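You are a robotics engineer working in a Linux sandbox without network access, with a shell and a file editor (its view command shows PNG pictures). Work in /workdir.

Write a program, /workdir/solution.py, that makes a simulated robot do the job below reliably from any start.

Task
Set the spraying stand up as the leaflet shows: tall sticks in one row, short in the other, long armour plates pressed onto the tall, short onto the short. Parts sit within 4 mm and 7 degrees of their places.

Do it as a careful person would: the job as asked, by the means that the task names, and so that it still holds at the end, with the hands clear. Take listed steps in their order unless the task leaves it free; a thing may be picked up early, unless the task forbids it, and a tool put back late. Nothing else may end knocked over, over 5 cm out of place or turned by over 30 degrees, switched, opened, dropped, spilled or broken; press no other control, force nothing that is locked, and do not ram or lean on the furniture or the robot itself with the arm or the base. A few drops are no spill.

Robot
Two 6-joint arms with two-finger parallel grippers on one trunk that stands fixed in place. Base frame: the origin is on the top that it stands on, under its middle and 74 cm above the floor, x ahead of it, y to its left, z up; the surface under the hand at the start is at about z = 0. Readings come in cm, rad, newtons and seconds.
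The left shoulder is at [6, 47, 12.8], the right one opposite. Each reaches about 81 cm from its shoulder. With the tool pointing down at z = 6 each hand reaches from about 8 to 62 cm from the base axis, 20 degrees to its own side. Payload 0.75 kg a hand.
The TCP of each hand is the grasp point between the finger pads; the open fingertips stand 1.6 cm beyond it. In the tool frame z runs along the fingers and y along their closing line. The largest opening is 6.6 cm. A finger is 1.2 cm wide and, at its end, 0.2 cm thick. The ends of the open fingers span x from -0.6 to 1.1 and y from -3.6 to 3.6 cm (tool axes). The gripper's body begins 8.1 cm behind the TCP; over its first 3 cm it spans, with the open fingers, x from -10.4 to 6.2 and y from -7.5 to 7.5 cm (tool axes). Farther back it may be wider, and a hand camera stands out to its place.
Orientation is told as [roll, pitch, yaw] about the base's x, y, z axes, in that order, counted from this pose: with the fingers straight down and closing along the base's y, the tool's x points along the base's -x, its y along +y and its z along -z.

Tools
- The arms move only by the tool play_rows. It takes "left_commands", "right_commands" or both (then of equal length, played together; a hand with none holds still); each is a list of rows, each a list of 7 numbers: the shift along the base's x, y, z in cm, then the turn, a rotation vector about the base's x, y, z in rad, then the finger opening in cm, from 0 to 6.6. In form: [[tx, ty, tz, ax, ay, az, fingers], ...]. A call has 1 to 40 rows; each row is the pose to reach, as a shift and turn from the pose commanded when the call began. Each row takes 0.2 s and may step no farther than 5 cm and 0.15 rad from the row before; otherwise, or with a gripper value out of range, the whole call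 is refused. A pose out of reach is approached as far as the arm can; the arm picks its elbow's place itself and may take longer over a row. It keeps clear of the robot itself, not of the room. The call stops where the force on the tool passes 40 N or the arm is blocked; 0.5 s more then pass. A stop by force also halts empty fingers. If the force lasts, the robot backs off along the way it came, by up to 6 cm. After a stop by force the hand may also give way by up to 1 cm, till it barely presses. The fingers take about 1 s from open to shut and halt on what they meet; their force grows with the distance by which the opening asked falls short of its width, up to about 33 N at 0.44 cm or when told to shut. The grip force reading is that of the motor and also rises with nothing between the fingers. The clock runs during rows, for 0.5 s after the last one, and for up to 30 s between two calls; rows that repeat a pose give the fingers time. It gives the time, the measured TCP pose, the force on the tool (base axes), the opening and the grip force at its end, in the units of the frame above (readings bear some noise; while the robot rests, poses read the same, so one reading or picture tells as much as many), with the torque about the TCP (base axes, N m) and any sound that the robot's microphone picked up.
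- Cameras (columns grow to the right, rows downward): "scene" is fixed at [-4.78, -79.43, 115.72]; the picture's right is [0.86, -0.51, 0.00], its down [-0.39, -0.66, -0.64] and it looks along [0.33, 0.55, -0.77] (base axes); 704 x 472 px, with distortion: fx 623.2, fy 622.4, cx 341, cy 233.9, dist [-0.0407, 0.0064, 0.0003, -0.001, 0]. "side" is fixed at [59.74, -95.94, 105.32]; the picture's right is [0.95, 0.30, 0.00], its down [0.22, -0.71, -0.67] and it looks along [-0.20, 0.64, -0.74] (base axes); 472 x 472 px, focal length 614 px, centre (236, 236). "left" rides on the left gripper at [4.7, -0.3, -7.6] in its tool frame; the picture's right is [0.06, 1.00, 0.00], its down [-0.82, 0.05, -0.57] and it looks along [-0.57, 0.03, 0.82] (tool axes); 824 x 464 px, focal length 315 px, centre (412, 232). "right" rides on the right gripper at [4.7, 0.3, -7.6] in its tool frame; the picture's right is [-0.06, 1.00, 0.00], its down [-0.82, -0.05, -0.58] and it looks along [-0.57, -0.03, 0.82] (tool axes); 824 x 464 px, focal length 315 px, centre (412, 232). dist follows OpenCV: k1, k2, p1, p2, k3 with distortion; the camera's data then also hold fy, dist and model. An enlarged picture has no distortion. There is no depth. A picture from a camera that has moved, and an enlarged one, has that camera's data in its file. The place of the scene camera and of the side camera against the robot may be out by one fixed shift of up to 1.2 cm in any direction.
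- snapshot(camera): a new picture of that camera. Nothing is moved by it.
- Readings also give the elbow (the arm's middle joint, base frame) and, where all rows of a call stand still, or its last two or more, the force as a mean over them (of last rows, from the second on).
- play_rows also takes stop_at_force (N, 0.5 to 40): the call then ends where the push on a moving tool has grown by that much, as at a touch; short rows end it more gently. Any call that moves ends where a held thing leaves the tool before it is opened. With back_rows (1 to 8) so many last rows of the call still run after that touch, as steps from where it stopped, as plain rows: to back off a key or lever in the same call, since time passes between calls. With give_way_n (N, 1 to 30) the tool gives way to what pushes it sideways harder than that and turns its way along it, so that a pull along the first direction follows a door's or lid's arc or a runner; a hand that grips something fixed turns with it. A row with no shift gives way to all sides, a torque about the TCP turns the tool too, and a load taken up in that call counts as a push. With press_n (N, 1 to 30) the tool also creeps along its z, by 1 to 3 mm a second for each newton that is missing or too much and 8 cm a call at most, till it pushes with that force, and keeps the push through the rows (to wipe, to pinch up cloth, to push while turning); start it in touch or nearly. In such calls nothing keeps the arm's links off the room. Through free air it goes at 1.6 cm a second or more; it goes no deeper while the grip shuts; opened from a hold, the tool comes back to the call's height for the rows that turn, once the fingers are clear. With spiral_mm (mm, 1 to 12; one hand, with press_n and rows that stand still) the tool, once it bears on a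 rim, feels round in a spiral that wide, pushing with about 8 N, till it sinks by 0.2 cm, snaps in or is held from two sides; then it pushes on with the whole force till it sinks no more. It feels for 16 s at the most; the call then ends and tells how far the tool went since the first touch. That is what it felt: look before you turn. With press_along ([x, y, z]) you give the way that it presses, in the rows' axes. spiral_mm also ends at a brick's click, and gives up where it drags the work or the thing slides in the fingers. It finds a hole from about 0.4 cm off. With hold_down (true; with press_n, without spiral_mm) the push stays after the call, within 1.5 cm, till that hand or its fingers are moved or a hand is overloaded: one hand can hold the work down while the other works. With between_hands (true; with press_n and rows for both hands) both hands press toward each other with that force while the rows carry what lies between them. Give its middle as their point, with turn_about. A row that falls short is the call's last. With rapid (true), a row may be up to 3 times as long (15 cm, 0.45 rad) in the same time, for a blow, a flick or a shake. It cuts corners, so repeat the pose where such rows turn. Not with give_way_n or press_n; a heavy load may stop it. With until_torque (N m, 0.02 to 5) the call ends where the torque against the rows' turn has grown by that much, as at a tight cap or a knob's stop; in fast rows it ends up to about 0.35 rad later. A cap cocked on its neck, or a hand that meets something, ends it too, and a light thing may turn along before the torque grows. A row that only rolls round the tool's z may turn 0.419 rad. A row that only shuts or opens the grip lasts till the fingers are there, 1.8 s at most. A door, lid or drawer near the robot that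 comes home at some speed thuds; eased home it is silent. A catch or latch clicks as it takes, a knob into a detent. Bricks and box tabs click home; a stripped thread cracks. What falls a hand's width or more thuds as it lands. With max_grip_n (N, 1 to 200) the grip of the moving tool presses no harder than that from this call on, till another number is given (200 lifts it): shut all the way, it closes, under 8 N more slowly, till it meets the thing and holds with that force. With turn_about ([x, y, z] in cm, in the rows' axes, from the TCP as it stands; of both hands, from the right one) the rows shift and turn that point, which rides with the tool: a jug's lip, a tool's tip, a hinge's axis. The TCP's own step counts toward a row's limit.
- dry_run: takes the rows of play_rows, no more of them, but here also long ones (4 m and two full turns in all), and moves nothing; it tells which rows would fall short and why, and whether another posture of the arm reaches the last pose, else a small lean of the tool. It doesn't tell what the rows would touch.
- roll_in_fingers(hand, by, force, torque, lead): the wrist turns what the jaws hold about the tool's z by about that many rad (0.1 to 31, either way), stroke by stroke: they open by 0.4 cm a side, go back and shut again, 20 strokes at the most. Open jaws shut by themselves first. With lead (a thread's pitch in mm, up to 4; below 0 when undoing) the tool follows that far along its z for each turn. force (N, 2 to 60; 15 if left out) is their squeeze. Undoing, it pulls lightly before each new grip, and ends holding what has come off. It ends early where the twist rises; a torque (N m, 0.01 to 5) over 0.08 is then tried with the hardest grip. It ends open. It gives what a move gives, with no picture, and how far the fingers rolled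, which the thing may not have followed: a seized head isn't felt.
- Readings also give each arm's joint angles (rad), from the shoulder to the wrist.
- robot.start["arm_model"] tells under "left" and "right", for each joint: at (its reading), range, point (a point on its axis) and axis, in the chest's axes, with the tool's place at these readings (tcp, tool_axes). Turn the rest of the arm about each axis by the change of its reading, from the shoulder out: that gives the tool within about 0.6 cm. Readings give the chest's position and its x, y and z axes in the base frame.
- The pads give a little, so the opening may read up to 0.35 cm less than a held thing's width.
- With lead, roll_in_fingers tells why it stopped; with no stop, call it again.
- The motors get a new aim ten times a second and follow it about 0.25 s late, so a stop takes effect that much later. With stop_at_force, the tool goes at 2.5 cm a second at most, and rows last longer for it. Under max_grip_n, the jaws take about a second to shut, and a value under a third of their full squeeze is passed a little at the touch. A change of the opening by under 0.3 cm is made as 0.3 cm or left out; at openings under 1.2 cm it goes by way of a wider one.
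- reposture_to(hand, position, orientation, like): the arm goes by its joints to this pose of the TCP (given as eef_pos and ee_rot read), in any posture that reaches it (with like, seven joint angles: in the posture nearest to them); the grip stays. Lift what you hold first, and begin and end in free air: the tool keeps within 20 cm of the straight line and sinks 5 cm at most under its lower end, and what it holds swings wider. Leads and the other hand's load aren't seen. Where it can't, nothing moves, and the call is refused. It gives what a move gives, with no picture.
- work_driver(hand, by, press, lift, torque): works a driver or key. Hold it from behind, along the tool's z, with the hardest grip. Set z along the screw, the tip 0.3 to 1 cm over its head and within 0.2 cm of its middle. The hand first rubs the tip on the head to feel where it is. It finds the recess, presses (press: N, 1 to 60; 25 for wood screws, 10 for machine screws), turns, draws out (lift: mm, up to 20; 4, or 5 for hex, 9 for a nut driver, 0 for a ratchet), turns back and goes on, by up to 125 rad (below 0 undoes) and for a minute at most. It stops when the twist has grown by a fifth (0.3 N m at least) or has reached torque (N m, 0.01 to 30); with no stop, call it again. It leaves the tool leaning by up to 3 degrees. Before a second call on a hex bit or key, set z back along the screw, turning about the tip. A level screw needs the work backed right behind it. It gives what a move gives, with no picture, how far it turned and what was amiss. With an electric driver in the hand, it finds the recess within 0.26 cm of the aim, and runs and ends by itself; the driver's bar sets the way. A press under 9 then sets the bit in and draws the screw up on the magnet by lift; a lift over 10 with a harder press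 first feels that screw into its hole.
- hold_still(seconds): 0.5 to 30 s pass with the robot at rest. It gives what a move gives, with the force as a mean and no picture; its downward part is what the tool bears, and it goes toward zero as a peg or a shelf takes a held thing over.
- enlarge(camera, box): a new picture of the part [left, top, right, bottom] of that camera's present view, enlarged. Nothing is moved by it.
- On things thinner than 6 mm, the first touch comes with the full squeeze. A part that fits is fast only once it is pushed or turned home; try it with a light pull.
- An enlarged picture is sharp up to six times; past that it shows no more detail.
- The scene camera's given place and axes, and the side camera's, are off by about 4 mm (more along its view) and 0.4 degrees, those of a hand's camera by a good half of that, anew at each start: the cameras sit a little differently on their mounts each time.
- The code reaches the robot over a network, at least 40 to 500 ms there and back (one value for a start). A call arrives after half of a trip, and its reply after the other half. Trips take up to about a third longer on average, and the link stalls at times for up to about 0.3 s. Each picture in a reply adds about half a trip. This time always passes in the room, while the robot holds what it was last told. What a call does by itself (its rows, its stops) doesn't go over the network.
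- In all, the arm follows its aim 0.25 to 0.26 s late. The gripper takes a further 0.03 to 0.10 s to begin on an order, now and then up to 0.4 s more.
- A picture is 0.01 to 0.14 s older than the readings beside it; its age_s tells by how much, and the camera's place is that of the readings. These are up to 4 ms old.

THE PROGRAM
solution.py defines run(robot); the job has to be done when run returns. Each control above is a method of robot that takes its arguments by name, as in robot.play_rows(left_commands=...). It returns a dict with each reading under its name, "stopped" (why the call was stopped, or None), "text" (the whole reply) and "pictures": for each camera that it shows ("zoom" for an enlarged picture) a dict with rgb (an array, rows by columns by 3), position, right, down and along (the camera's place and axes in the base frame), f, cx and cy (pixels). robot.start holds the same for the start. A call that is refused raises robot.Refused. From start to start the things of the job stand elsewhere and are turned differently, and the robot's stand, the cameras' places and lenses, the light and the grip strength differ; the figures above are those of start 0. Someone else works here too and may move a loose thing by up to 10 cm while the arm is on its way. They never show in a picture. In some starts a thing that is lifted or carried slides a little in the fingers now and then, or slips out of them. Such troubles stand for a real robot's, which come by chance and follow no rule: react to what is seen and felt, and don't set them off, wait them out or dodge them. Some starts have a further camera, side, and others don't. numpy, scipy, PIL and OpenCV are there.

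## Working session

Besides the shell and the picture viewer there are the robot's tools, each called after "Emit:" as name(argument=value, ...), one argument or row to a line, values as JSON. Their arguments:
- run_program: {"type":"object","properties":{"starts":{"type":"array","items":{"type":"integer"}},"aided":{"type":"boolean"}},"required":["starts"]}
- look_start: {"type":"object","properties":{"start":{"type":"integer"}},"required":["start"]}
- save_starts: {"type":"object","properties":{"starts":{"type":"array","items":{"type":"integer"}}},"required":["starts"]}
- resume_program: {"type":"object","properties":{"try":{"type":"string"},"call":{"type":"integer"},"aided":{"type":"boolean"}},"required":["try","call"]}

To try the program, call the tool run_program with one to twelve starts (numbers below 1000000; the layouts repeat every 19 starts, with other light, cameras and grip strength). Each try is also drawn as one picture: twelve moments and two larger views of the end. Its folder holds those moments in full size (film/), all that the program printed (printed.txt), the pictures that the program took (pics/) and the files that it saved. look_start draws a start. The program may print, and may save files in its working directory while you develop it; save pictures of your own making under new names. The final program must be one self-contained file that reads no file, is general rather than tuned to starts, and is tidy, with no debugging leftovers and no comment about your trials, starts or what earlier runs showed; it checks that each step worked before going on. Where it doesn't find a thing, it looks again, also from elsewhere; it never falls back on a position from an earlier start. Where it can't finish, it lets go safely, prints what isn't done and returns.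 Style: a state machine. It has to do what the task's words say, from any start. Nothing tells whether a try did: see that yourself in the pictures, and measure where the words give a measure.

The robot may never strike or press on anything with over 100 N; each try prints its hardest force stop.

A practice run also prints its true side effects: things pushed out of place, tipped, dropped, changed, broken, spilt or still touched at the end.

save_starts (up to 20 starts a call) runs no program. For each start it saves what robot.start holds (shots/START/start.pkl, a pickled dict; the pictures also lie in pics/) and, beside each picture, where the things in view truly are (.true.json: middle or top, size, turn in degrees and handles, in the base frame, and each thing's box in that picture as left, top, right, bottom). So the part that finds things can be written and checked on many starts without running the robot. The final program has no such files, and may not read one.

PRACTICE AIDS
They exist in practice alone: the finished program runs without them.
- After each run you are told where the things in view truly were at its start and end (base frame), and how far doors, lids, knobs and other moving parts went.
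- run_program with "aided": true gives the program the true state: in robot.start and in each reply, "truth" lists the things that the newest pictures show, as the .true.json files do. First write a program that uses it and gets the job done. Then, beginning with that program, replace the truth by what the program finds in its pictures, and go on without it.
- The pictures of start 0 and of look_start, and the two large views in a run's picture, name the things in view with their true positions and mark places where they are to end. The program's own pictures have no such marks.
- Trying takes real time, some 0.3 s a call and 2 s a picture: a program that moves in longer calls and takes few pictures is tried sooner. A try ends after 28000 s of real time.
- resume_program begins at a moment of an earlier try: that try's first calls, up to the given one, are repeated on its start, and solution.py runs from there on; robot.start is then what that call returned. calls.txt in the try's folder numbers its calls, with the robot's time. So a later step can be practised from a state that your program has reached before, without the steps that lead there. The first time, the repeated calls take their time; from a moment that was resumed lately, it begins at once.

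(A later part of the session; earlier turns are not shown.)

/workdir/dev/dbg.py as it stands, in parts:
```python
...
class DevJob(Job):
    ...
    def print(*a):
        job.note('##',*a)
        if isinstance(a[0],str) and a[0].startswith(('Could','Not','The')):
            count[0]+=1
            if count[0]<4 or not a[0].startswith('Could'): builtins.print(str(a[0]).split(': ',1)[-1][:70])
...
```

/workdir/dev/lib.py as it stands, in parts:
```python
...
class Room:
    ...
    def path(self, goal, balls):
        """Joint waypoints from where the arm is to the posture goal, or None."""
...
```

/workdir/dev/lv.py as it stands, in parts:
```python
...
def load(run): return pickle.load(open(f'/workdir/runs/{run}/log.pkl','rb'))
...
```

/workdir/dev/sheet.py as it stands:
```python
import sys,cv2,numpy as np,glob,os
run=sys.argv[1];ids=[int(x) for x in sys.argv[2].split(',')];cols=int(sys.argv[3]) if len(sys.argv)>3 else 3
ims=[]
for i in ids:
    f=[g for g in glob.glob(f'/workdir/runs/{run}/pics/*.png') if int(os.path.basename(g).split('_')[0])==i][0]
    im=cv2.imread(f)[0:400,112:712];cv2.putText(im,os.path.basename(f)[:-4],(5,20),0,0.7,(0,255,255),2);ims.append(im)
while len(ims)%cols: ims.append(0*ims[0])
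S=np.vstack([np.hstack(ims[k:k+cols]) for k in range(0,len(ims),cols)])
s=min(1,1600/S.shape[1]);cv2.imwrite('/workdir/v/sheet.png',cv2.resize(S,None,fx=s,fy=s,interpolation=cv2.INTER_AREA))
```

View /workdir/runs/042_start154/film.png

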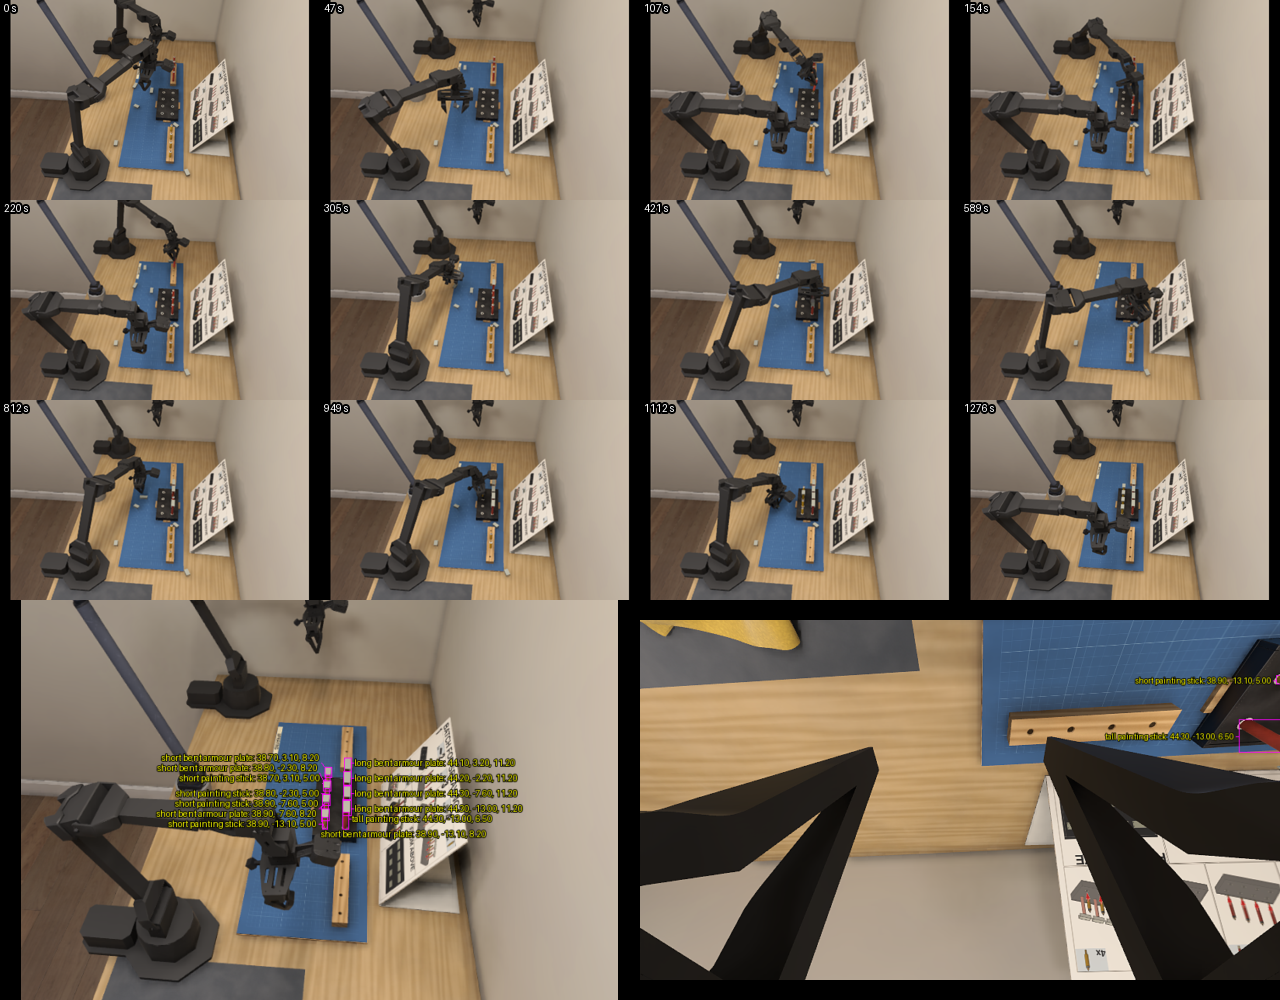

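```bash
cd /workdir; for s in $(seq 148 159); do echo "== $s: $(grep -o -i 'thud\|pop\b' runs/042_start$s/calls.txt | sort | uniq -c | tr '\n' ' ')"; done; head -5 runs/042_start154/calls.txt | cut -c1-200; cat dev/rp.py
```

```text
== 148: 
== 149: 
== 150: 
== 151: 
== 152: 
== 153: 
== 154: 
== 155: 
== 156: 
== 157: 
== 158: 
== 159: 
1 4.4 s play_rows
2 8.1 s play_rows
3 8.2 s snapshot
4 12.7 s play_rows
5 12.8 s snapshot
from lv import *
import glob,os
def pic(f):
    p=json.load(open(f[:-3]+'json'));p['rgb']=cv2.imread(f)[:,:,::-1];return p
def replay(run,upto=10**9):
    d=f'/workdir/runs/{run}/pics';n=int(run.split('start')[1]);R=FakeRobot(n)
    P={c:pic(f'{d}/000_{c}.png') for c in('scene','side','left','right') if os.path.exists(f'{d}/000_{c}.png')}
    bal={c:white_balance(p['rgb']) for c,p in P.items()}
    mat=find_mat([View(P[c],bal[c]) for c in('scene','side') if c in P])
    cal=Calibration(('left','right'),np.r_[mat[:2,3],0]);arms={h:Arm(R,h,cal) for h in('left','right')}
    w=World(cal,mat,list(arms.values()));loc=Locator(cal,mat,list(arms.values()));out=[];seen=[]
    for f in sorted((f for f in glob.glob(d+'/*.png') if not os.path.basename(f).startswith('000')),key=lambda f:int(os.path.basename(f).split('_')[0])):
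        i,h=os.path.basename(f)[:-4].split('_');i=int(i)
        if i>upto: break
        if h not in arms: continue
        p=pic(f);a=arms[h];bal[h]=white_balance(p['rgb']) if bal[h] is None else bal[h];v=View(p,bal[h]);a.q=a.kin.inverse(v.T@inv(a.eye));a.looks=9
        v.tool=v.T@inv(a.eye);dark=v.masks['dark']>127
        def sc(o):
            c=v.blank()
            for s in(-1,1): v.silhouette(apply(v.tool,finger_corners(o,s)),c)
            return (dark*2.-1)[c>0].sum()
        a.opening=max((0,1.1,1.7,2.2,2.7,3.3,4.3,5.3,6.6),key=sc);v.marks=loc.locate(a,v)
        if not loc.stand_known:
            seen.append(v)
            if len(seen)==12:
                cal.x[:3]=find_stand(seen,mat);loc.stand_known=True;w.leaflet=find_leaflet(seen,mat);w.racks={k:find_rack(seen,mat,k) for k in(TALL_STICK,SHORT_STICK)}
        out.append(dict(i=i,file=f,arm=h,T=v.T,tool=v.tool,q=a.q,opening=a.opening,marks=v.marks,stand=cal.stand,mat=mat,bal=bal[h],racks={k.name:r for k,r in w.racks.items()},leaflet=w.leaflet,loose=[],mounted=[],hold=None,x=cal.x.copy()))
    pickle.dump(out,open(f'/workdir/runs/{run}/replay.pkl','wb'));return out
if __name__=='__main__':
    print([(e['i'],e['marks']) for e in replay(sys.argv[1])])
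```

```bash
cd /workdir/dev; cat ../runs/042_start154/printed.txt | head -20; python - <<'E'
import glob,os,json,numpy as np
fs=sorted((f for f in glob.glob('/workdir/runs/042_start154/pics/*.json') if not os.path.basename(f).startswith('000')),key=lambda f:int(os.path.basename(f).split('_')[0]))
print(' '.join(f"{os.path.basename(f).split('_')[0]}{os.path.basename(f).split('_')[1][0]}({','.join(str(int(round(x))) for x in json.load(open(f))['position'])})" for f in fs[30:125]))
E
```

```text
Could not press a plate onto its stick: the long plate finds no stick under it
Could not hover over the part and measure it: the tall stick does not show where it was
Could not close the fingers on the part: the tall stick is not where it was
Could not hover over the part and measure it: the long plate does not show where it was
Could not press a plate onto its stick: the long plate finds no stick under it
Could not hover over the part and measure it: the tall stick does not show where it was
Could not hover over the part and measure it: the tall stick does not show where it was
Could not hover over the part and measure it: the tall stick does not show where it was
The stand is set up.
110l(40,4,17) 112l(40,4,16) 115l(40,4,15) 121l(39,6,18) 123l(37,28,21) 126l(37,27,17) 135l(38,27,19) 137l(39,8,19) 139l(39,8,18) 143l(39,8,16) 147l(38,9,20) 149l(25,26,17) 152l(24,27,13) 158l(25,27,14) 162l(45,2,24) 166l(45,2,22) 168l(45,2,22) 173l(45,2,21) 186l(45,4,26) 191r(18,0,12) 193r(19,2,10) 200r(19,3,10) 202r(44,-9,21) 206r(44,-9,19) 213r(44,-10,18) 222r(44,-11,22) 225r(31,0,15) 227r(31,0,11) 232r(31,1,12) 234r(44,-13,22) 240r(44,-13,20) 243r(44,-13,19) 246r(44,-13,18) 254r(44,-13,22) 256r(44,-18,22) 260r(44,-18,20) 265r(44,-18,19) 275r(44,-19,23) 278l(34,11,11) 281l(33,13,14) 285r(50,-16,16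) 287r(49,-15,15) 290r(51,-17,19) 292r(45,-3,27) 294r(7,-33,23) 298r(50,-10,23) 303l(54,41,8) 307l(57,41,11) 309l(60,42,21) 312l(39,34,10) 314l(41,34,7) 319l(42,35,8) 323l(44,2,18) 325l(44,2,17) 328l(44,2,16) 331l(44,2,15) 337l(44,2,19) 340l(18,0,9) 347l(15,-1,10) 351r(46,-8,24) 353r(35,-52,22) 357r(37,-10,22) 359r(48,-18,28) 363l(40,-3,18) 365l(40,-3,18) 367l(34,-2,18) 372r(34,-12,26) 374r(54,-27,24) 376r(44,-11,28) 378r(32,-42,24) 381l(22,29,22) 384l(30,10,22) 387r(51,-15,16) 389r(51,-15,16) 392r(37,1,27) 394r(36,-21,22) 398r(46,-13,27) 400r(48,-19,24) 402r(46,-15,21) 404r(39,-3,25) 406r(38,-29,25) 408r(36,-23,22) 410r(40,-11,17) 414r(39,-11,21) 416r(42,-7,18) 418r(42,-7,15) 423r(42,-6,16) 426r(27,10,13) 431r(27,10,15) 434r(20,6,16) 436r(21,7,14) 441r(22,7,14) 444r(33,-7,12) 448r(33,-7,10) 452r(33,-7,9)
```

```bash
cd /workdir/dev; python sheet.py 042_start154 260,265,275,281,285,287,331,337,351 3
```

```text
(no output)
```

View /workdir/v/sheet.png

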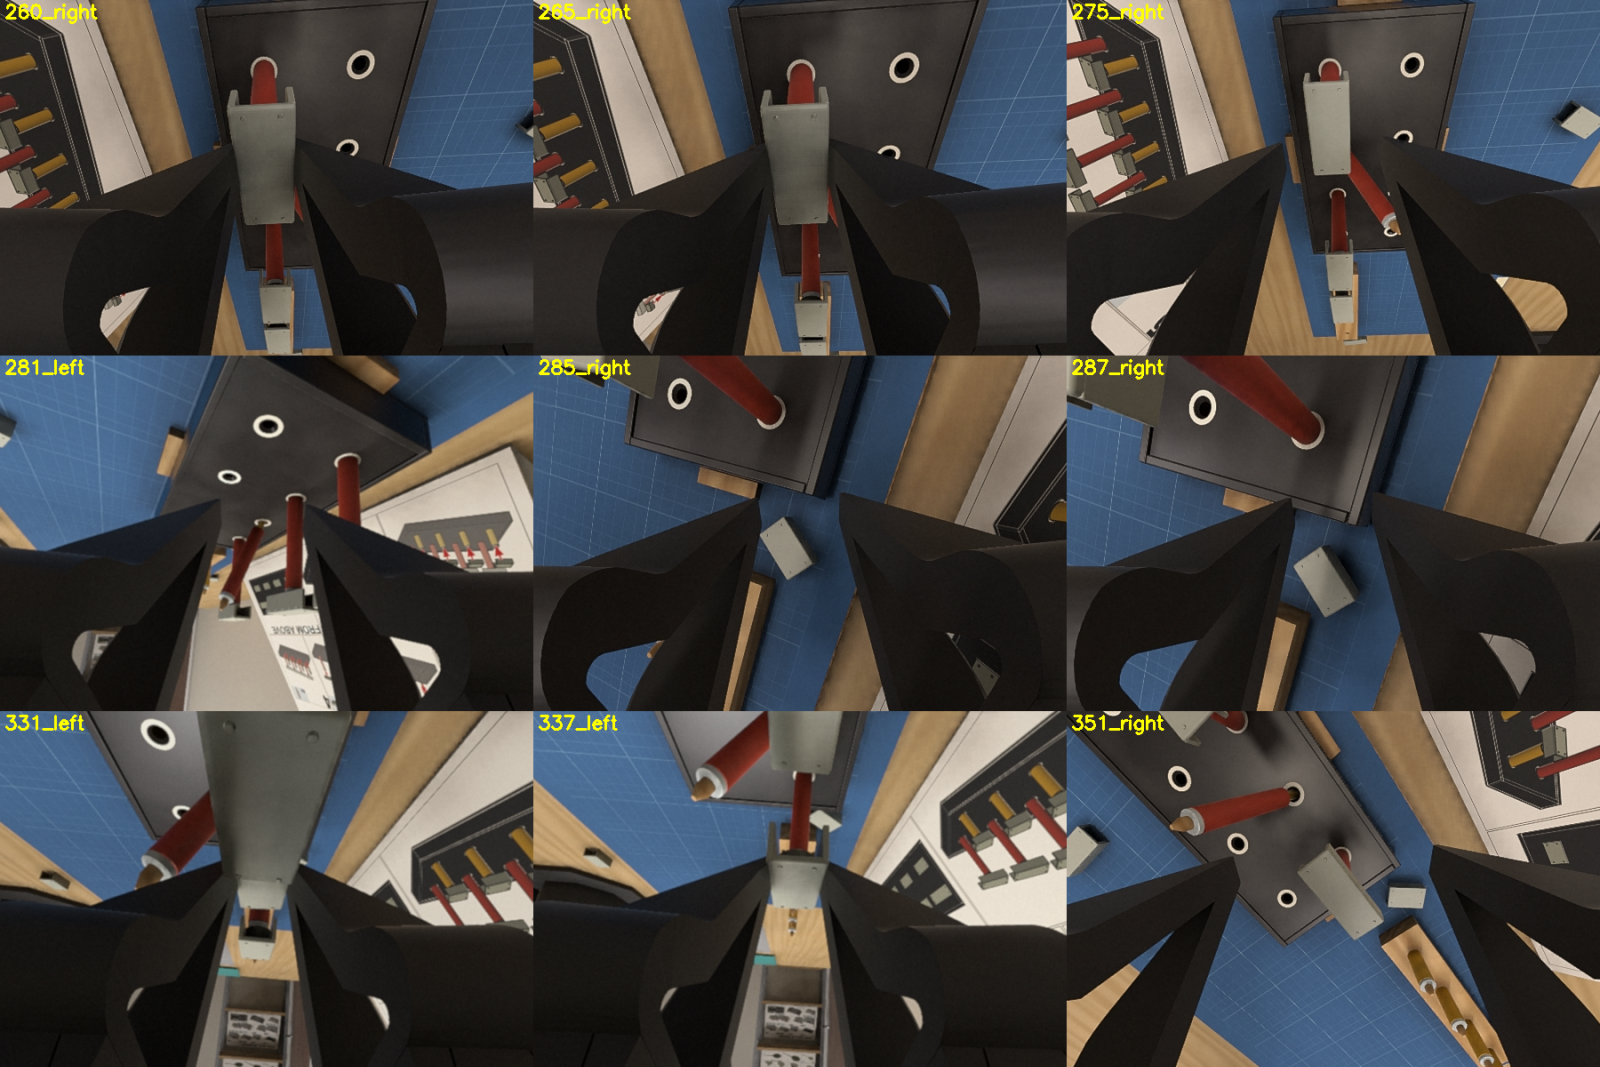

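```bash
cd /workdir/dev; python sheet.py 042_start154 206,213,222,234,240,243,246,254,365,367,372,387,389,410,418,423 4
```

```text
(no output)
```

View /workdir/v/sheet.png

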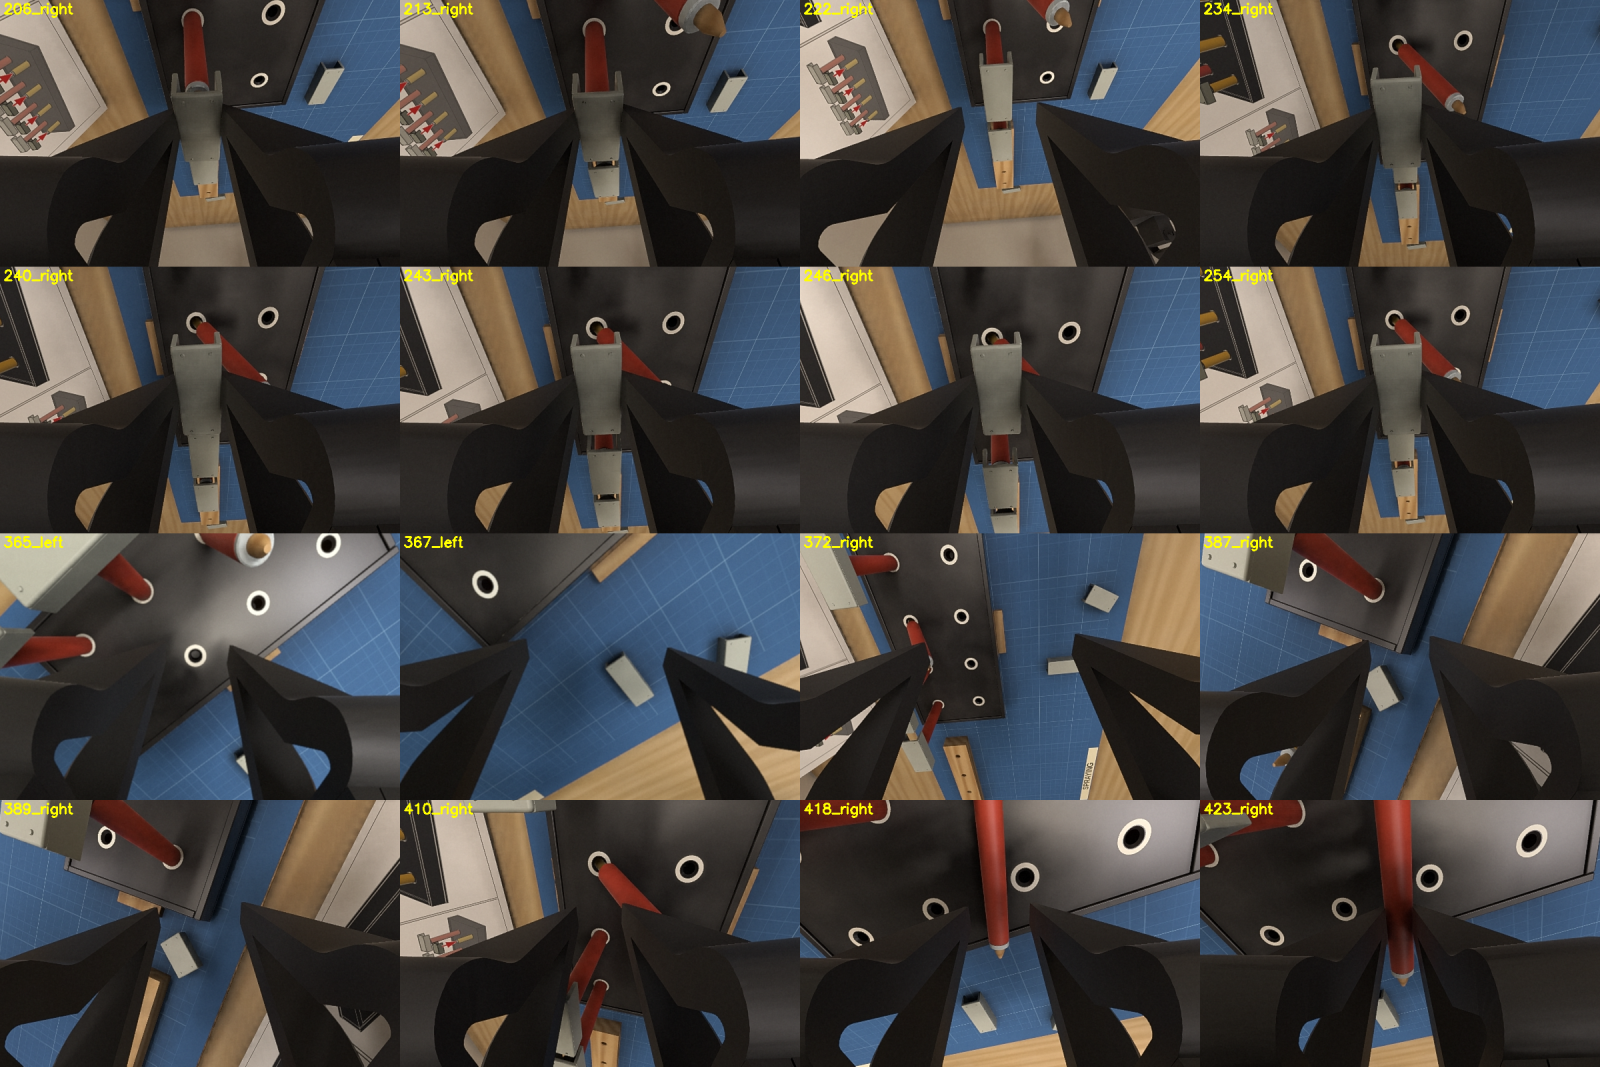

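```bash
cd /workdir/dev; ls -t | head -50; echo; cat w3.py; echo ------; cat w4.py; echo -----; cat ../src/80_hold.py; ls ../runs | sed 's/_start.*//' | uniq -c | tr '\n' ' '
```

```text
lib.py
sh2.py
sh1.py
e8.py
w8.py
w7.py
e7.py
e6.py
w6.py
w5.py
w4.py
w3.py
w2.py
w1.py
rp.py
sheet.py
fault3.py
dbg.py
u7.py
u5.py
u4.py
u6.py
ed2.py
u3.py
u2.py
tap.py
u1.py
t5.py
t7.py
t6.py
t4.py
t3.py
t2.py
t1.py
s5.py
s8.py
s7.py
s6.py
xj8.py
s4.py
s3.py
s2.py
s1.py
xj7.py
r7.py
r6.py
r5.py
n6b.py
r4.py
r3.py

from lv import *
import re,glob,os
for d in sorted(sum((glob.glob(f'/workdir/runs/{p}_start*') for p in sys.argv[1].split(',')),[])):
    if not os.path.exists(d+'/trace.txt') or not os.path.exists(d+'/calls.pkl'): continue
    T=open(d+'/trace.txt').read();C=None
    for m in re.finditer(r'(?m)^## Could not press a plate[^:]*: (.*)\nPRESS>RECOVER call (\d+)-(\d+) look (\d+)',T):
        C=C or pickle.load(open(d+'/calls.pkl','rb'));a,b=int(m[2]),int(m[3]);out=[];p=None
        for i in range(a-2,min(b,len(C))):
            f,k,r=C[i]
            if f!='play_rows': continue
            h='left' if 'left_commands' in k else 'right';e=np.array(r[h+'_eef_pos'])
            pl=[t for t in r.get('truth') or [] if 'plate' in t['name'] and t['centre'][2]>4]
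            t=min(pl,key=lambda t:np.linalg.norm(t['centre']-e)) if pl else None
            p=p if p is not None else e[2]
            out.append(f"{e[2]-p:.1f}/F{r[h+'_force'][2]:.0f}/"+(f"{t['centre'][2]}t{t['tilt']:.0f}" if t else '-')+('S' if r.get('heard') else ''))
        print(d[-12:],m[1][-28:],' '.join(out))
------
from lv import *
import re,glob,os
rows=[]
for d in sorted(sum((glob.glob(f'/workdir/runs/{p}_start*') for p in sys.argv[1].split(',')),[])):
    if not os.path.exists(d+'/trace.txt') or not os.path.exists(d+'/calls.pkl'): continue
    T=open(d+'/trace.txt').read();C=pickle.load(open(d+'/calls.pkl','rb'));L=pickle.load(open(d+'/log.pkl','rb'));st=int(d.split('start')[-1])
    for m in re.finditer(r'(?m)^PRESS>(\w+) call (\d+)-(\d+) look (\d+)',T):
        a,b=int(m[2]),int(m[3]);e=[x for x in L if x['call']<=a][-1]
        if not e['hold']: continue
        push=[i for i in range(a,b) if C[i][0]=='play_rows' and len(rows_:=next(v for k,v in C[i][1].items() if 'commands' in k))==3 and rows_[1]==rows_[2]]
        if not push: continue
        i=push[0]-1;r=C[i][2];w,arm=world3(e,st);arm.read(r);k=KINDS[e['hold'][0]];P=arm.tool@e['hold'][1]
        h=int(np.linalg.norm(apply(e['stand'],HOLES)[:,:2]-P[:2,3],axis=1).argmin());gap=apply(P,-k.half*EZ)-apply(w.seat(k,h),-k.half*EZ)
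        tr=r.get('truth') or [];pl=[t for t in tr if 'plate' in t['name'] and t['centre'][2]>7];sk=[t for t in tr if 'stick' in t['name']]
        if not pl or not sk: continue
        p=min(pl,key=lambda t:np.linalg.norm(t['centre']-P[:3,3]));s=min(sk,key=lambda t:np.linalg.norm((np.array(t['centre'])-p['centre'])[:2]));o=np.array(p['centre'])-s['centre']
        rows.append((d[-12:],a,m[1],any('snap' in str(C[j][2].get('heard')) for j in range(a,b)),np.linalg.norm(gap[:2]),gap[2],np.linalg.norm(o[:2]),p['centre'][2]-w.seat(k,h)[2,3],p['tilt']))
A=np.array([r[3:] for r in rows],float);ok=A[:,0]>0;print(len(A),ok.sum())
for n,c in zip(('aside','height','t_aside','t_height','tilt'),A[:,1:].T): print(n,np.percentile(c[ok],[1,10,50,90,97,99,100]))
for r in rows:
    if not r[3] or r[4]>.35 or r[5]>.6 or r[6]>.4: print(*r[:4],np.array(r[4:]))
-----
# ------------------------------------------------------- a part in the fingers

class Hold:
    """A part between the fingers; T is its pose in the tool's axes."""
    PADS = pose((0.15, 0, 0.9))

    def __init__(self, arm, part, width):
        self.arm, self.part, self.kind, self.width = arm, part, part.kind, width
        self.T = inv(arm.tool) @ part.T
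        self.T[1, 3] = 0.0
        if isinstance(self.kind, Stick):
            axis = unit(self.T[:3, 2] * [1, 0, 1])
            self.T[:3, :3] = np.c_[np.cross(EY, axis), EY, axis]
            self.pinch = apply(self.T, apply(inv(self.T), self.PADS[:3, 3]) * EZ)
        self.taken = self.T
        self.attempts, self.snaps = 0, arm.snaps

    @property
    def snapped(self):
        """Whether the part has been heard to click home."""
        return self.arm.snaps > self.snaps

    @property
    def lost(self):
        return self.arm.opening < 0.6

    @property
    def square(self):
        """Whether the opening is what the part's width lets expect."""
        return abs(self.arm.opening + 0.12 - self.width) < 0.14

    @property
    def firm(self):
        """Whether the part is held so that it can be mounted."""
        return isinstance(self.kind, Stick) or (abs(self.T[1, 1]) > np.cos(7 * DEG) and self.T[2, 2] < -0.5
                                                and abs(apply(inv(self.T), self.PADS[:3, 3])[0]) < 1.0)

    @property
    def foot(self):
        """The middle of the part's underside, in the tool's axes."""
        return apply(self.T, -self.kind.half * EZ)

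    def balls(self):
        own = np.c_[apply(self.T, self.kind.balls[:, :3]), self.kind.balls[:, 3]]
        return np.vstack([hand_balls(self.width), own])

    def _fit_stick(self, view):
        """A stick slides along itself and swings about the pads: its coloured run tells how far."""
        kind = self.kind
        across, _, along = apply(inv(self.T), self.pinch)
        start, pinch = view.tool @ self.T @ pose(across * EX), along * EZ
        fit = fit_pose(kind, start, [view], start @ pose(pinch), (1e-3, 0.25, 1e-3, 3 * DEG, 1e-3, 1e-3), (0.3, 0.15))
        if not view.shows(apply(fit.T, kind.low * EZ)):
            return fit
        pivot = fit.T @ pose(pinch)
        turns, slides = (grid.ravel() for grid in np.meshgrid(np.arange(-40, 40.1, 1) * DEG, np.arange(-3, 3, 0.1)))
        depths = np.array([-0.4, -0.2, -0.1, 0.1, 0.2, 0.4, 0.8, 1.5])
        front = np.sign(apply(inv(pivot), view.eye)[0]) * 0.4
        probes = np.array([(front, y, z) for y in (-0.45, 0.45) for z in np.r_[kind.low + depths, kind.high - depths]])
        points = apply(pivot, (probes - pinch + slides[:, None, None] * EZ) @ rot(np.outer(turns, EY)).swapaxes(1, 2))
        wrong = np.where(view.shows(points), np.abs(view.colour_at(kind.colour, points) - np.tile(depths > 0, 4)), 0.15)
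        k = np.argmin(wrong.sum(1) + 0.6 * np.abs(slides) + 3 * np.abs(turns))
        frame = pivot @ pose(rotation=rot(EY * turns[k]))
        sigma = (0.2, 0.25, 0.5, 3 * DEG, 10 * DEG, 1e-3)
        return fit_pose(kind, frame @ pose(slides[k] * EZ - pinch), [view], frame, sigma, (0.25, 0.12, 0.12))

    def _fit_plate(self, view):
        pads = view.tool @ self.PADS
        askew = 1.5 * DEG if self.square else 15 * DEG
        sigma = (0.25, 0.1 if self.square else 0.25, 0.25, askew, 8 * DEG, askew)

        def fitted(step):
            start = nudged(pads, np.array(step, float)) @ inv(self.PADS) @ self.taken
            return fit_pose(self.kind, start, [view], pads, sigma, (0.4, 0.2, 0.1))

        fit = fitted([0] * 6)
        if fit.found < 0.9:
            steps = [(x, 0, z, 0, turn * DEG, 0) for x in (-0.7, 0, 0.7) for z in (-0.7, 0, 0.7)
                     for turn in (-25, 0, 25)]
            other = max(map(fitted, steps), key=lambda fit: fit.found * fit.seen)
            if other.found * other.seen > fit.found * fit.seen + 0.15:
                fit, self.taken = other, inv(view.tool) @ other.T
        return fit

    def measure(self, view, world):
        """Fits the part's pose in the fingers anew, and hides it in the view; tells whether it showed."""
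        whole = copy.copy(view)
        whole.masks = dict(view.masks, free=np.pad(~view.blank()[2:-2, 2:-2], 2))
        sight = world.sight(whole, apply(view.tool, self.T[:3, 3]), self.kind.half.max() + 4) or whole
        fit = self._fit_stick(sight) if isinstance(self.kind, Stick) else self._fit_plate(sight)
        stick_stays = isinstance(self.kind, Stick) and is_near(view.tool @ self.T, fit.T, 0.15, 2 * DEG)
        shown = fit.found > (0.25 if stick_stays else 0.5)
        if shown:
            self.T = inv(view.tool) @ fit.T
        box = apply(view.tool @ self.T, CORNERS * (self.kind.half + 0.3))
        view.masks["free"] = view.masks["free"] & ~view.silhouette(box)
        return shown


      1 002       1 003       2 004       3 005       2 006       1 007       1 008       1 009       1 010       1 011       1 012       2 013       2 014       2 015       6 016       2 017      12 018      10 019       1 020       1 021       1 022       1 023      10 024       1 025       1 026       1 027      12 028      12 029      12 030      12 031      10 032      12 033      12 034      12 035       8 036       6 037      12 038       1 039       1 040      12 041      12 042 
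```

```bash
cd /workdir/dev; for f in tap.py u7.py u5.py u4.py u6.py u3.py; do echo "#### $f"; cat $f | cut -c1-260 | head -40; done; for r in 020 021 022 023 025 026 027 039 040; do ls -d ../runs/${r}_*; done; sed -n 1,110p ../src/50_things.py
```

```text
#### tap.py


State = enum.Enum("State", {**{s.name: s.value for s in State}, "TAP": "bed a stick in its hole"})


def _check(self):
    view = self.look()
    if self.place.mount:
        self.world.verify(self.place.mount, view)
    self.world.scan(view)
    mount = self.place.mount
    if mount in self.world.mounted and isinstance(mount[0], Stick) and not self.world.mounted[mount].home:
        return State.TAP
    return State.CHOOSE


def _tap(self):
    arm, mount = self.arm, self.place.mount
    part, seat = self.world.mounted[mount], self.world.seat(*mount)
    part.home = True
    tool, top = arm.tool, apply(seat, part.kind.half * EZ)
    tip = min(finger_corners(0, 1, FINGER[:1])[::2], key=lambda corner: apply(tool, corner)[2]) * [0.5, 1, 1]
    arm.set_grip(0)
    arm.glide(shifted(tool, top + 1.2 * EZ - apply(tool, tip)), speed=1.0)
    arm.trim(tip, top)
    arm.creep(tip, top + 0.3 * EZ)
    arm.trim(tip, top)
    arm.creep(tip, top - 1.2 * EZ)
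    print("tap", apply(arm.tool, tip) - top, self.robot.last[arm.name + "_force"])
    arm.glide(shifted(arm.tool, 3 * EZ), speed=1.0)
    arm.set_grip(WIDE_OPEN)
    return State.CHECK


Job.check, Job.tap = _check, _tap
Job.MAX_TOUCH_UPS = {State.THUMB: 3, State.TURN: 12}
Job.STOP = lambda s: False
#### u7.py
from lv import *
import re
for run in sys.argv[1:]:
    C=pickle.load(open(f'/workdir/runs/{run}/calls.pkl','rb'));L=load(run);tr=open(f'/workdir/runs/{run}/trace.txt').read();tr=tr[tr.index('NEEDED'):]
    for m in re.finditer(r'(?m)^GRIP>(\w+) call (\d+)-(\d+) look (\d+)',tr):
        a,b,e=int(m[2]),int(m[3]),L[int(m[4])-1];T=e['target'][1]
        if T[2,3]>1 or 'stick' not in e['target'][0]: continue
        w,arm=world3(e,int(run.split('start')[1]));h=arm.name
        idx=[i for i in range(a,b) if C[i][0]=='play_rows' and C[i][2][h+'_opening']<1.5 and C[i-1][0]=='play_rows']
        if not idx: print(run,m[1],'no close');continue
        i=idx[0];arm.read(C[i-1][2]);op=arm.opening;tips=apply(arm.tool,[[0.15,s*op/2,FINGER_TIP] for s in(-1,1)]);tips=tips[np.argsort(tips[:,0])];F=C[i-1][2][h+'_force'];arm.read(C[i][2]);mid=apply(arm.tool,TIPS)
        S=lambda i:[(t['centre'],t['yaw']) for t in C[i][2]['truth'] if 'tall' in t['name'] and t['tilt']>40]
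        M=inv(e['mat']);print(run[-2:],m[1][:3],'x',apply(M,T[:3,3])[0].round(1),'tips',*(apply(M,tips)[:,[0,2]]),'F',F,'after',apply(M,mid)[[0,2]],arm.opening,'n',i-a,S(i-1),S(i))
#### u5.py
from lv import *
for run in ['031_start99','034_start107','031_start95']:
    L=load(run);e=[e for e in L if len(e['mounted'])==4][1];w,arm=world3(e,int(run.split('start')[1]))
    M=w.mat;lf=apply(inv(M),w.leaflet[:3,3])[0];del w.mounted[TALL_STICK,1];out=[]
    for h in (0,2,3): w.mounted[LONG_PLATE,h]=Part(LONG_PLATE,w.seat(LONG_PLATE,h))
    for x in np.arange(15.6,lf+0.01,0.45):
        row=''
        for y in (-12,-5,-1,2,9):
            T=M@pose((x,y,0.6),rot(EX*90*DEG));foot=apply(inv(w.leaflet),T[:3,3])[0]
            if foot>-0.3: row+=' ';continue
            p=Part(TALL_STICK,T);w.loose.append(p);t=time.time()
            s=find_shove(w,p);w.loose.remove(p)
            row+='.' if s is None else ('+' if (s[2]-s[1])[1,3]>0 else '-')+'%d'%(10*Room(w,s[0],p).gaps(s[0].joints_for(np.array([s[1],(s[2] if 1 else 0)])),hand_balls(0))[1].min())
        out.append(f'{x:.1f}[{row}]')
    print(run,round(lf,1),*out,round(time.time()-t,2),flush=True)
#### u4.py
from lv import *
for run in ['031_start99','034_start100','034_start107','031_start95']:
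    L=load(run);e=[e for e in L if len(e['mounted'])==4][1];w,arm=world3(e,int(run.split('start')[1]))
    for h in (0,2): w.mounted[LONG_PLATE,h]=Part(LONG_PLATE,w.seat(LONG_PLATE,h))
    M=w.mat;lf=apply(inv(M),w.leaflet[:3,3])[0];del w.mounted[TALL_STICK,1];out=[]
    for x in (15.6,16.0,16.4):
        row=''
        for y in (-12,-5,2,9):
            T=M@pose((x,y,0.6),rot(EX*90*DEG));foot=apply(inv(w.leaflet),T[:3,3])[0]
            if foot>-0.3: row+=' ';continue
            p=Part(TALL_STICK,T);w.loose.append(p)
            leg=Planner(w,TALL_STICK,[p]).route(w.open_places(TALL_STICK));w.loose.remove(p)
            row+='-' if leg is None else 's' if np.linalg.norm(apply(leg.grasp,(0.15,0,FINGER_TIP))[:2])>0.25 else 'o'
        out.append(f'{x:.1f}[{row}]')
    print(run,round(lf,1),*out,flush=True)
#### u6.py
from lv import *
run='031_start99'
L=load(run);e=[e for e in L if len(e['mounted'])==4][1];w,arm=world3(e,int(run.split('start')[1]))
M=w.mat;print(apply(inv(M),w.calibration.stand[:3,3]));del w.mounted[TALL_STICK,1]
for plates in (0,1):
  if plates:
    for h in (0,2,3): w.mounted[LONG_PLATE,h]=Part(LONG_PLATE,w.seat(LONG_PLATE,h))
  for x in (15.9,16.5,17.5):
    pt=apply(M,(x,0,0.6));res=[]
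    opts=[(yaw,lean,roll) for yaw in range(0,360,15) for lean in range(-30,50,6) for roll in (-24,-16,-8,0,8,16,24)]
    tools=np.array([pose(pt,tool_rotation(yaw*DEG,lean*DEG)@rot(EX*roll*DEG))@pose((-0.15,0,0.25-FINGER_TIP)) for yaw,lean,roll in opts])
    for arm in w.arms:
        q=arm.joints_for(np.array([shifted(tools,d*EY) for d in (-5,-2,1,4)]));c=arm.kin.comfort(q).min(0);use=np.flatnonzero(c>0.05)
        fl,ot=Room(w,arm).gaps(q[:,use],hand_balls(0));g=ot.min(0)
        res+=[(round(g[k],2),arm.name[0],opts[use[k]],round(fl.min(0)[k],2)) for k in np.argsort(-g)[:3]]
    print(plates,x,sorted(res,reverse=True)[:4])
#### u3.py
from lv import *
import glob,os
for d in sorted(sum((glob.glob(f'/workdir/runs/{p}_start*') for p in sys.argv[1].split(',')),[])):
    if not os.path.exists(d+'/calls.pkl'): continue
    C=pickle.load(open(d+'/calls.pkl','rb'));out=[]
    for i,(f,k,r) in enumerate(C):
        if 'snap' in str(r.get('heard','')):
            h='left' if 'left_commands' in k else 'right'
            prev=[c[2][h+'_force'][2] for c in C[i-2:i] if c[0]=='play_rows']
            out.append(int(max(prev+[r[h+'_force'][2]])))
    print(d[-3:],*out,end=' | ')
../runs/020_start42
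../runs/021_start42
../runs/022_start42
../runs/023_start42
../runs/025_start42
../runs/026_start29
../runs/027_start42
../runs/039_start126
../runs/040_start126
# ------------------------------------------------------------------- things

def enter_box(origin, rays, half):
    """How far along each ray a box is entered, inf for a miss; all in the box's axes."""
    rays = np.where(np.abs(rays) < 1e-9, 1e-9, rays)
    a, b = (-half - origin) / rays, (half - origin) / rays
    near, far = np.minimum(a, b).max(-1), np.maximum(a, b).min(-1)
    return np.where((near <= far) & (near > 0), near, np.inf)


class Solids:
    """Boxes, each a pose and half sizes, to keep clear of and to hide things."""
    FAR = 7.0

    def __init__(self, boxes):
        self.boxes = [(T, np.asarray(half, float)) for T, half in boxes]

    def distance(self, points):
        """From each point to the nearest box, up to FAR; negative inside."""
        flat = points.reshape(-1, 3)
        low, high = flat.min(0) - self.FAR, flat.max(0) + self.FAR
        nearest = np.full(len(flat), self.FAR)
        for T, half in self.boxes:
            extent = np.abs(T[:3, :3]) @ half
            if np.all(T[:3, 3] + extent > low) and np.all(T[:3, 3] - extent < high):
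                x, y, z = np.abs(T[:3, :3].T @ (flat - T[:3, 3]).T) - half[:, None]
                outside = np.sqrt(np.maximum(x, 0) ** 2 + np.maximum(y, 0) ** 2 + np.maximum(z, 0) ** 2)
                nearest = np.minimum(nearest, outside + np.minimum(np.maximum(np.maximum(x, y), z), 0))
        return nearest.reshape(points.shape[:-1])

    def hit(self, origin, rays):
        return np.min([enter_box((origin - T[:3, 3]) @ T[:3, :3], rays @ T[:3, :3], half)
                       for T, half in self.boxes], 0)

    def height(self, points):
        """The height of the topmost surface at these places."""
        return 50 - self.hit(points * [1, 1, 0] + 50 * EZ, -EZ)


def grasp(point, yaw, lean, depth):
    """The tool's pose when a point lies between the pads, so far behind the fingertips."""
    R = tool_rotation(yaw * DEG, lean * DEG)
    return pose(point - R @ (TIPS - depth * EZ), R)


class Grasps:
    """Ways to hold a part: tool poses in its axes, widths, costs, and which will do for mounting it."""

    def __init__(self, rows):
        self.tools, self.widths, self.costs, self.firm = map(np.array, zip(*rows))


class Stick:
    """A painting stick along its z: peg, coloured body, collar, pointed pin."""
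    RADIUS, PEG, COLLAR, PIN = 0.6, 1.6, 0.3, 1.0
    SYMMETRIES = np.array([flat_pose(0, 0, turn * DEG) for turn in range(0, 360, 15)])
    RESTS, SETTLING = [rot(EY * 90 * DEG)], [0]
    STRAY = 0.0

    def __init__(self, name, length, colour):
        self.name, self.colour = name, colour
        self.half = np.array([self.RADIUS, self.RADIUS, length / 2])
        self.low, self.high = self.PEG - length / 2, length / 2 - self.PIN - self.COLLAR
        self.seat = -self.low
        self.hull = np.vstack([circle(z * EZ, self.RADIUS, 8)[0] for z in (self.low, self.high)])
        self.balls = np.array([[0, 0, z, self.RADIUS] for z in np.linspace(0.5 - length / 2, length / 2 - 0.5, 9)])
        width, body = 2 * self.RADIUS, self.high - self.low
        high = [(grasp((self.high - drop) * EZ, 0, lean, 0.95), width,
                 0.1 * drop + ramp((body - drop) * np.sin(lean * DEG), 3.6, 5.0) + 0.3 * (lean < 10), True)
                for lean in (5, 15, 24, 32, 39, 46, 53) for drop in (1.3, 2.4)]
        by_tips = [(grasp((self.high - 2.4) * EZ, 0, lean, 0.15), width, 1.5, lean < 70)
                   for lean in (-45, -38, 52, 60, 67, 90)]
        anywhere = [(grasp(z * EZ, 0, lean, 0.15), width, 3.0, False)
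                    for z in np.linspace(self.low + 0.35, self.high - 0.3, 6) for lean in range(40, 141, 10)]
        askew = [(pose(z * EZ, rot(EX * twist * DEG)) @ grasp(np.zeros(3), 0, lean, 0.2), width + 0.15, 5.0, False)
                 for z in np.linspace(self.low + 1.2, self.high - 1.2, 3) for lean in (70, 90, 110)
                 for twist in (-16, 16)]
        self.grasps = Grasps(high + by_tips + anywhere + askew)

    @staticmethod
    def end_on(T, eye):
        """Whether too little of the body shows from there."""
        return abs(unit(eye - T[:3, 3]) @ T[:3, 2]) > np.cos(14 * DEG)

    def depth(self, T):
        """How far it reaches down from its middle."""
        return max(abs(T[2, 2]) * self.half[2], 0.7 * abs(T[2, 2]) * self.half[2] + self.RADIUS)

    @staticmethod
    def _along(axis):
        side = unit(np.cross(EZ, axis))
        return np.c_[np.cross(side, axis), side, axis]

    def levelled(self, R):
        return self._along(unit(R[:, 2] * [1, 1, 0]))

    @staticmethod
    def oddness(T):
        return 0.0

    def core(self, T):
        return apply(T, segment(self.low * EZ, self.high * EZ, 0.5)[0])

    def outline(self, eye):
        """Points on the coloured body's outline as seen from eye, their tangents and outward directions."""
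        heading = np.arctan2(eye[1], eye[0])
        grazing = np.arccos(self.RADIUS / max(np.hypot(eye[0], eye[1]), self.RADIUS))
        pieces = []
        for angle in (heading - grazing, heading + grazing):
            outward = rot(EZ * angle) @ EX
```

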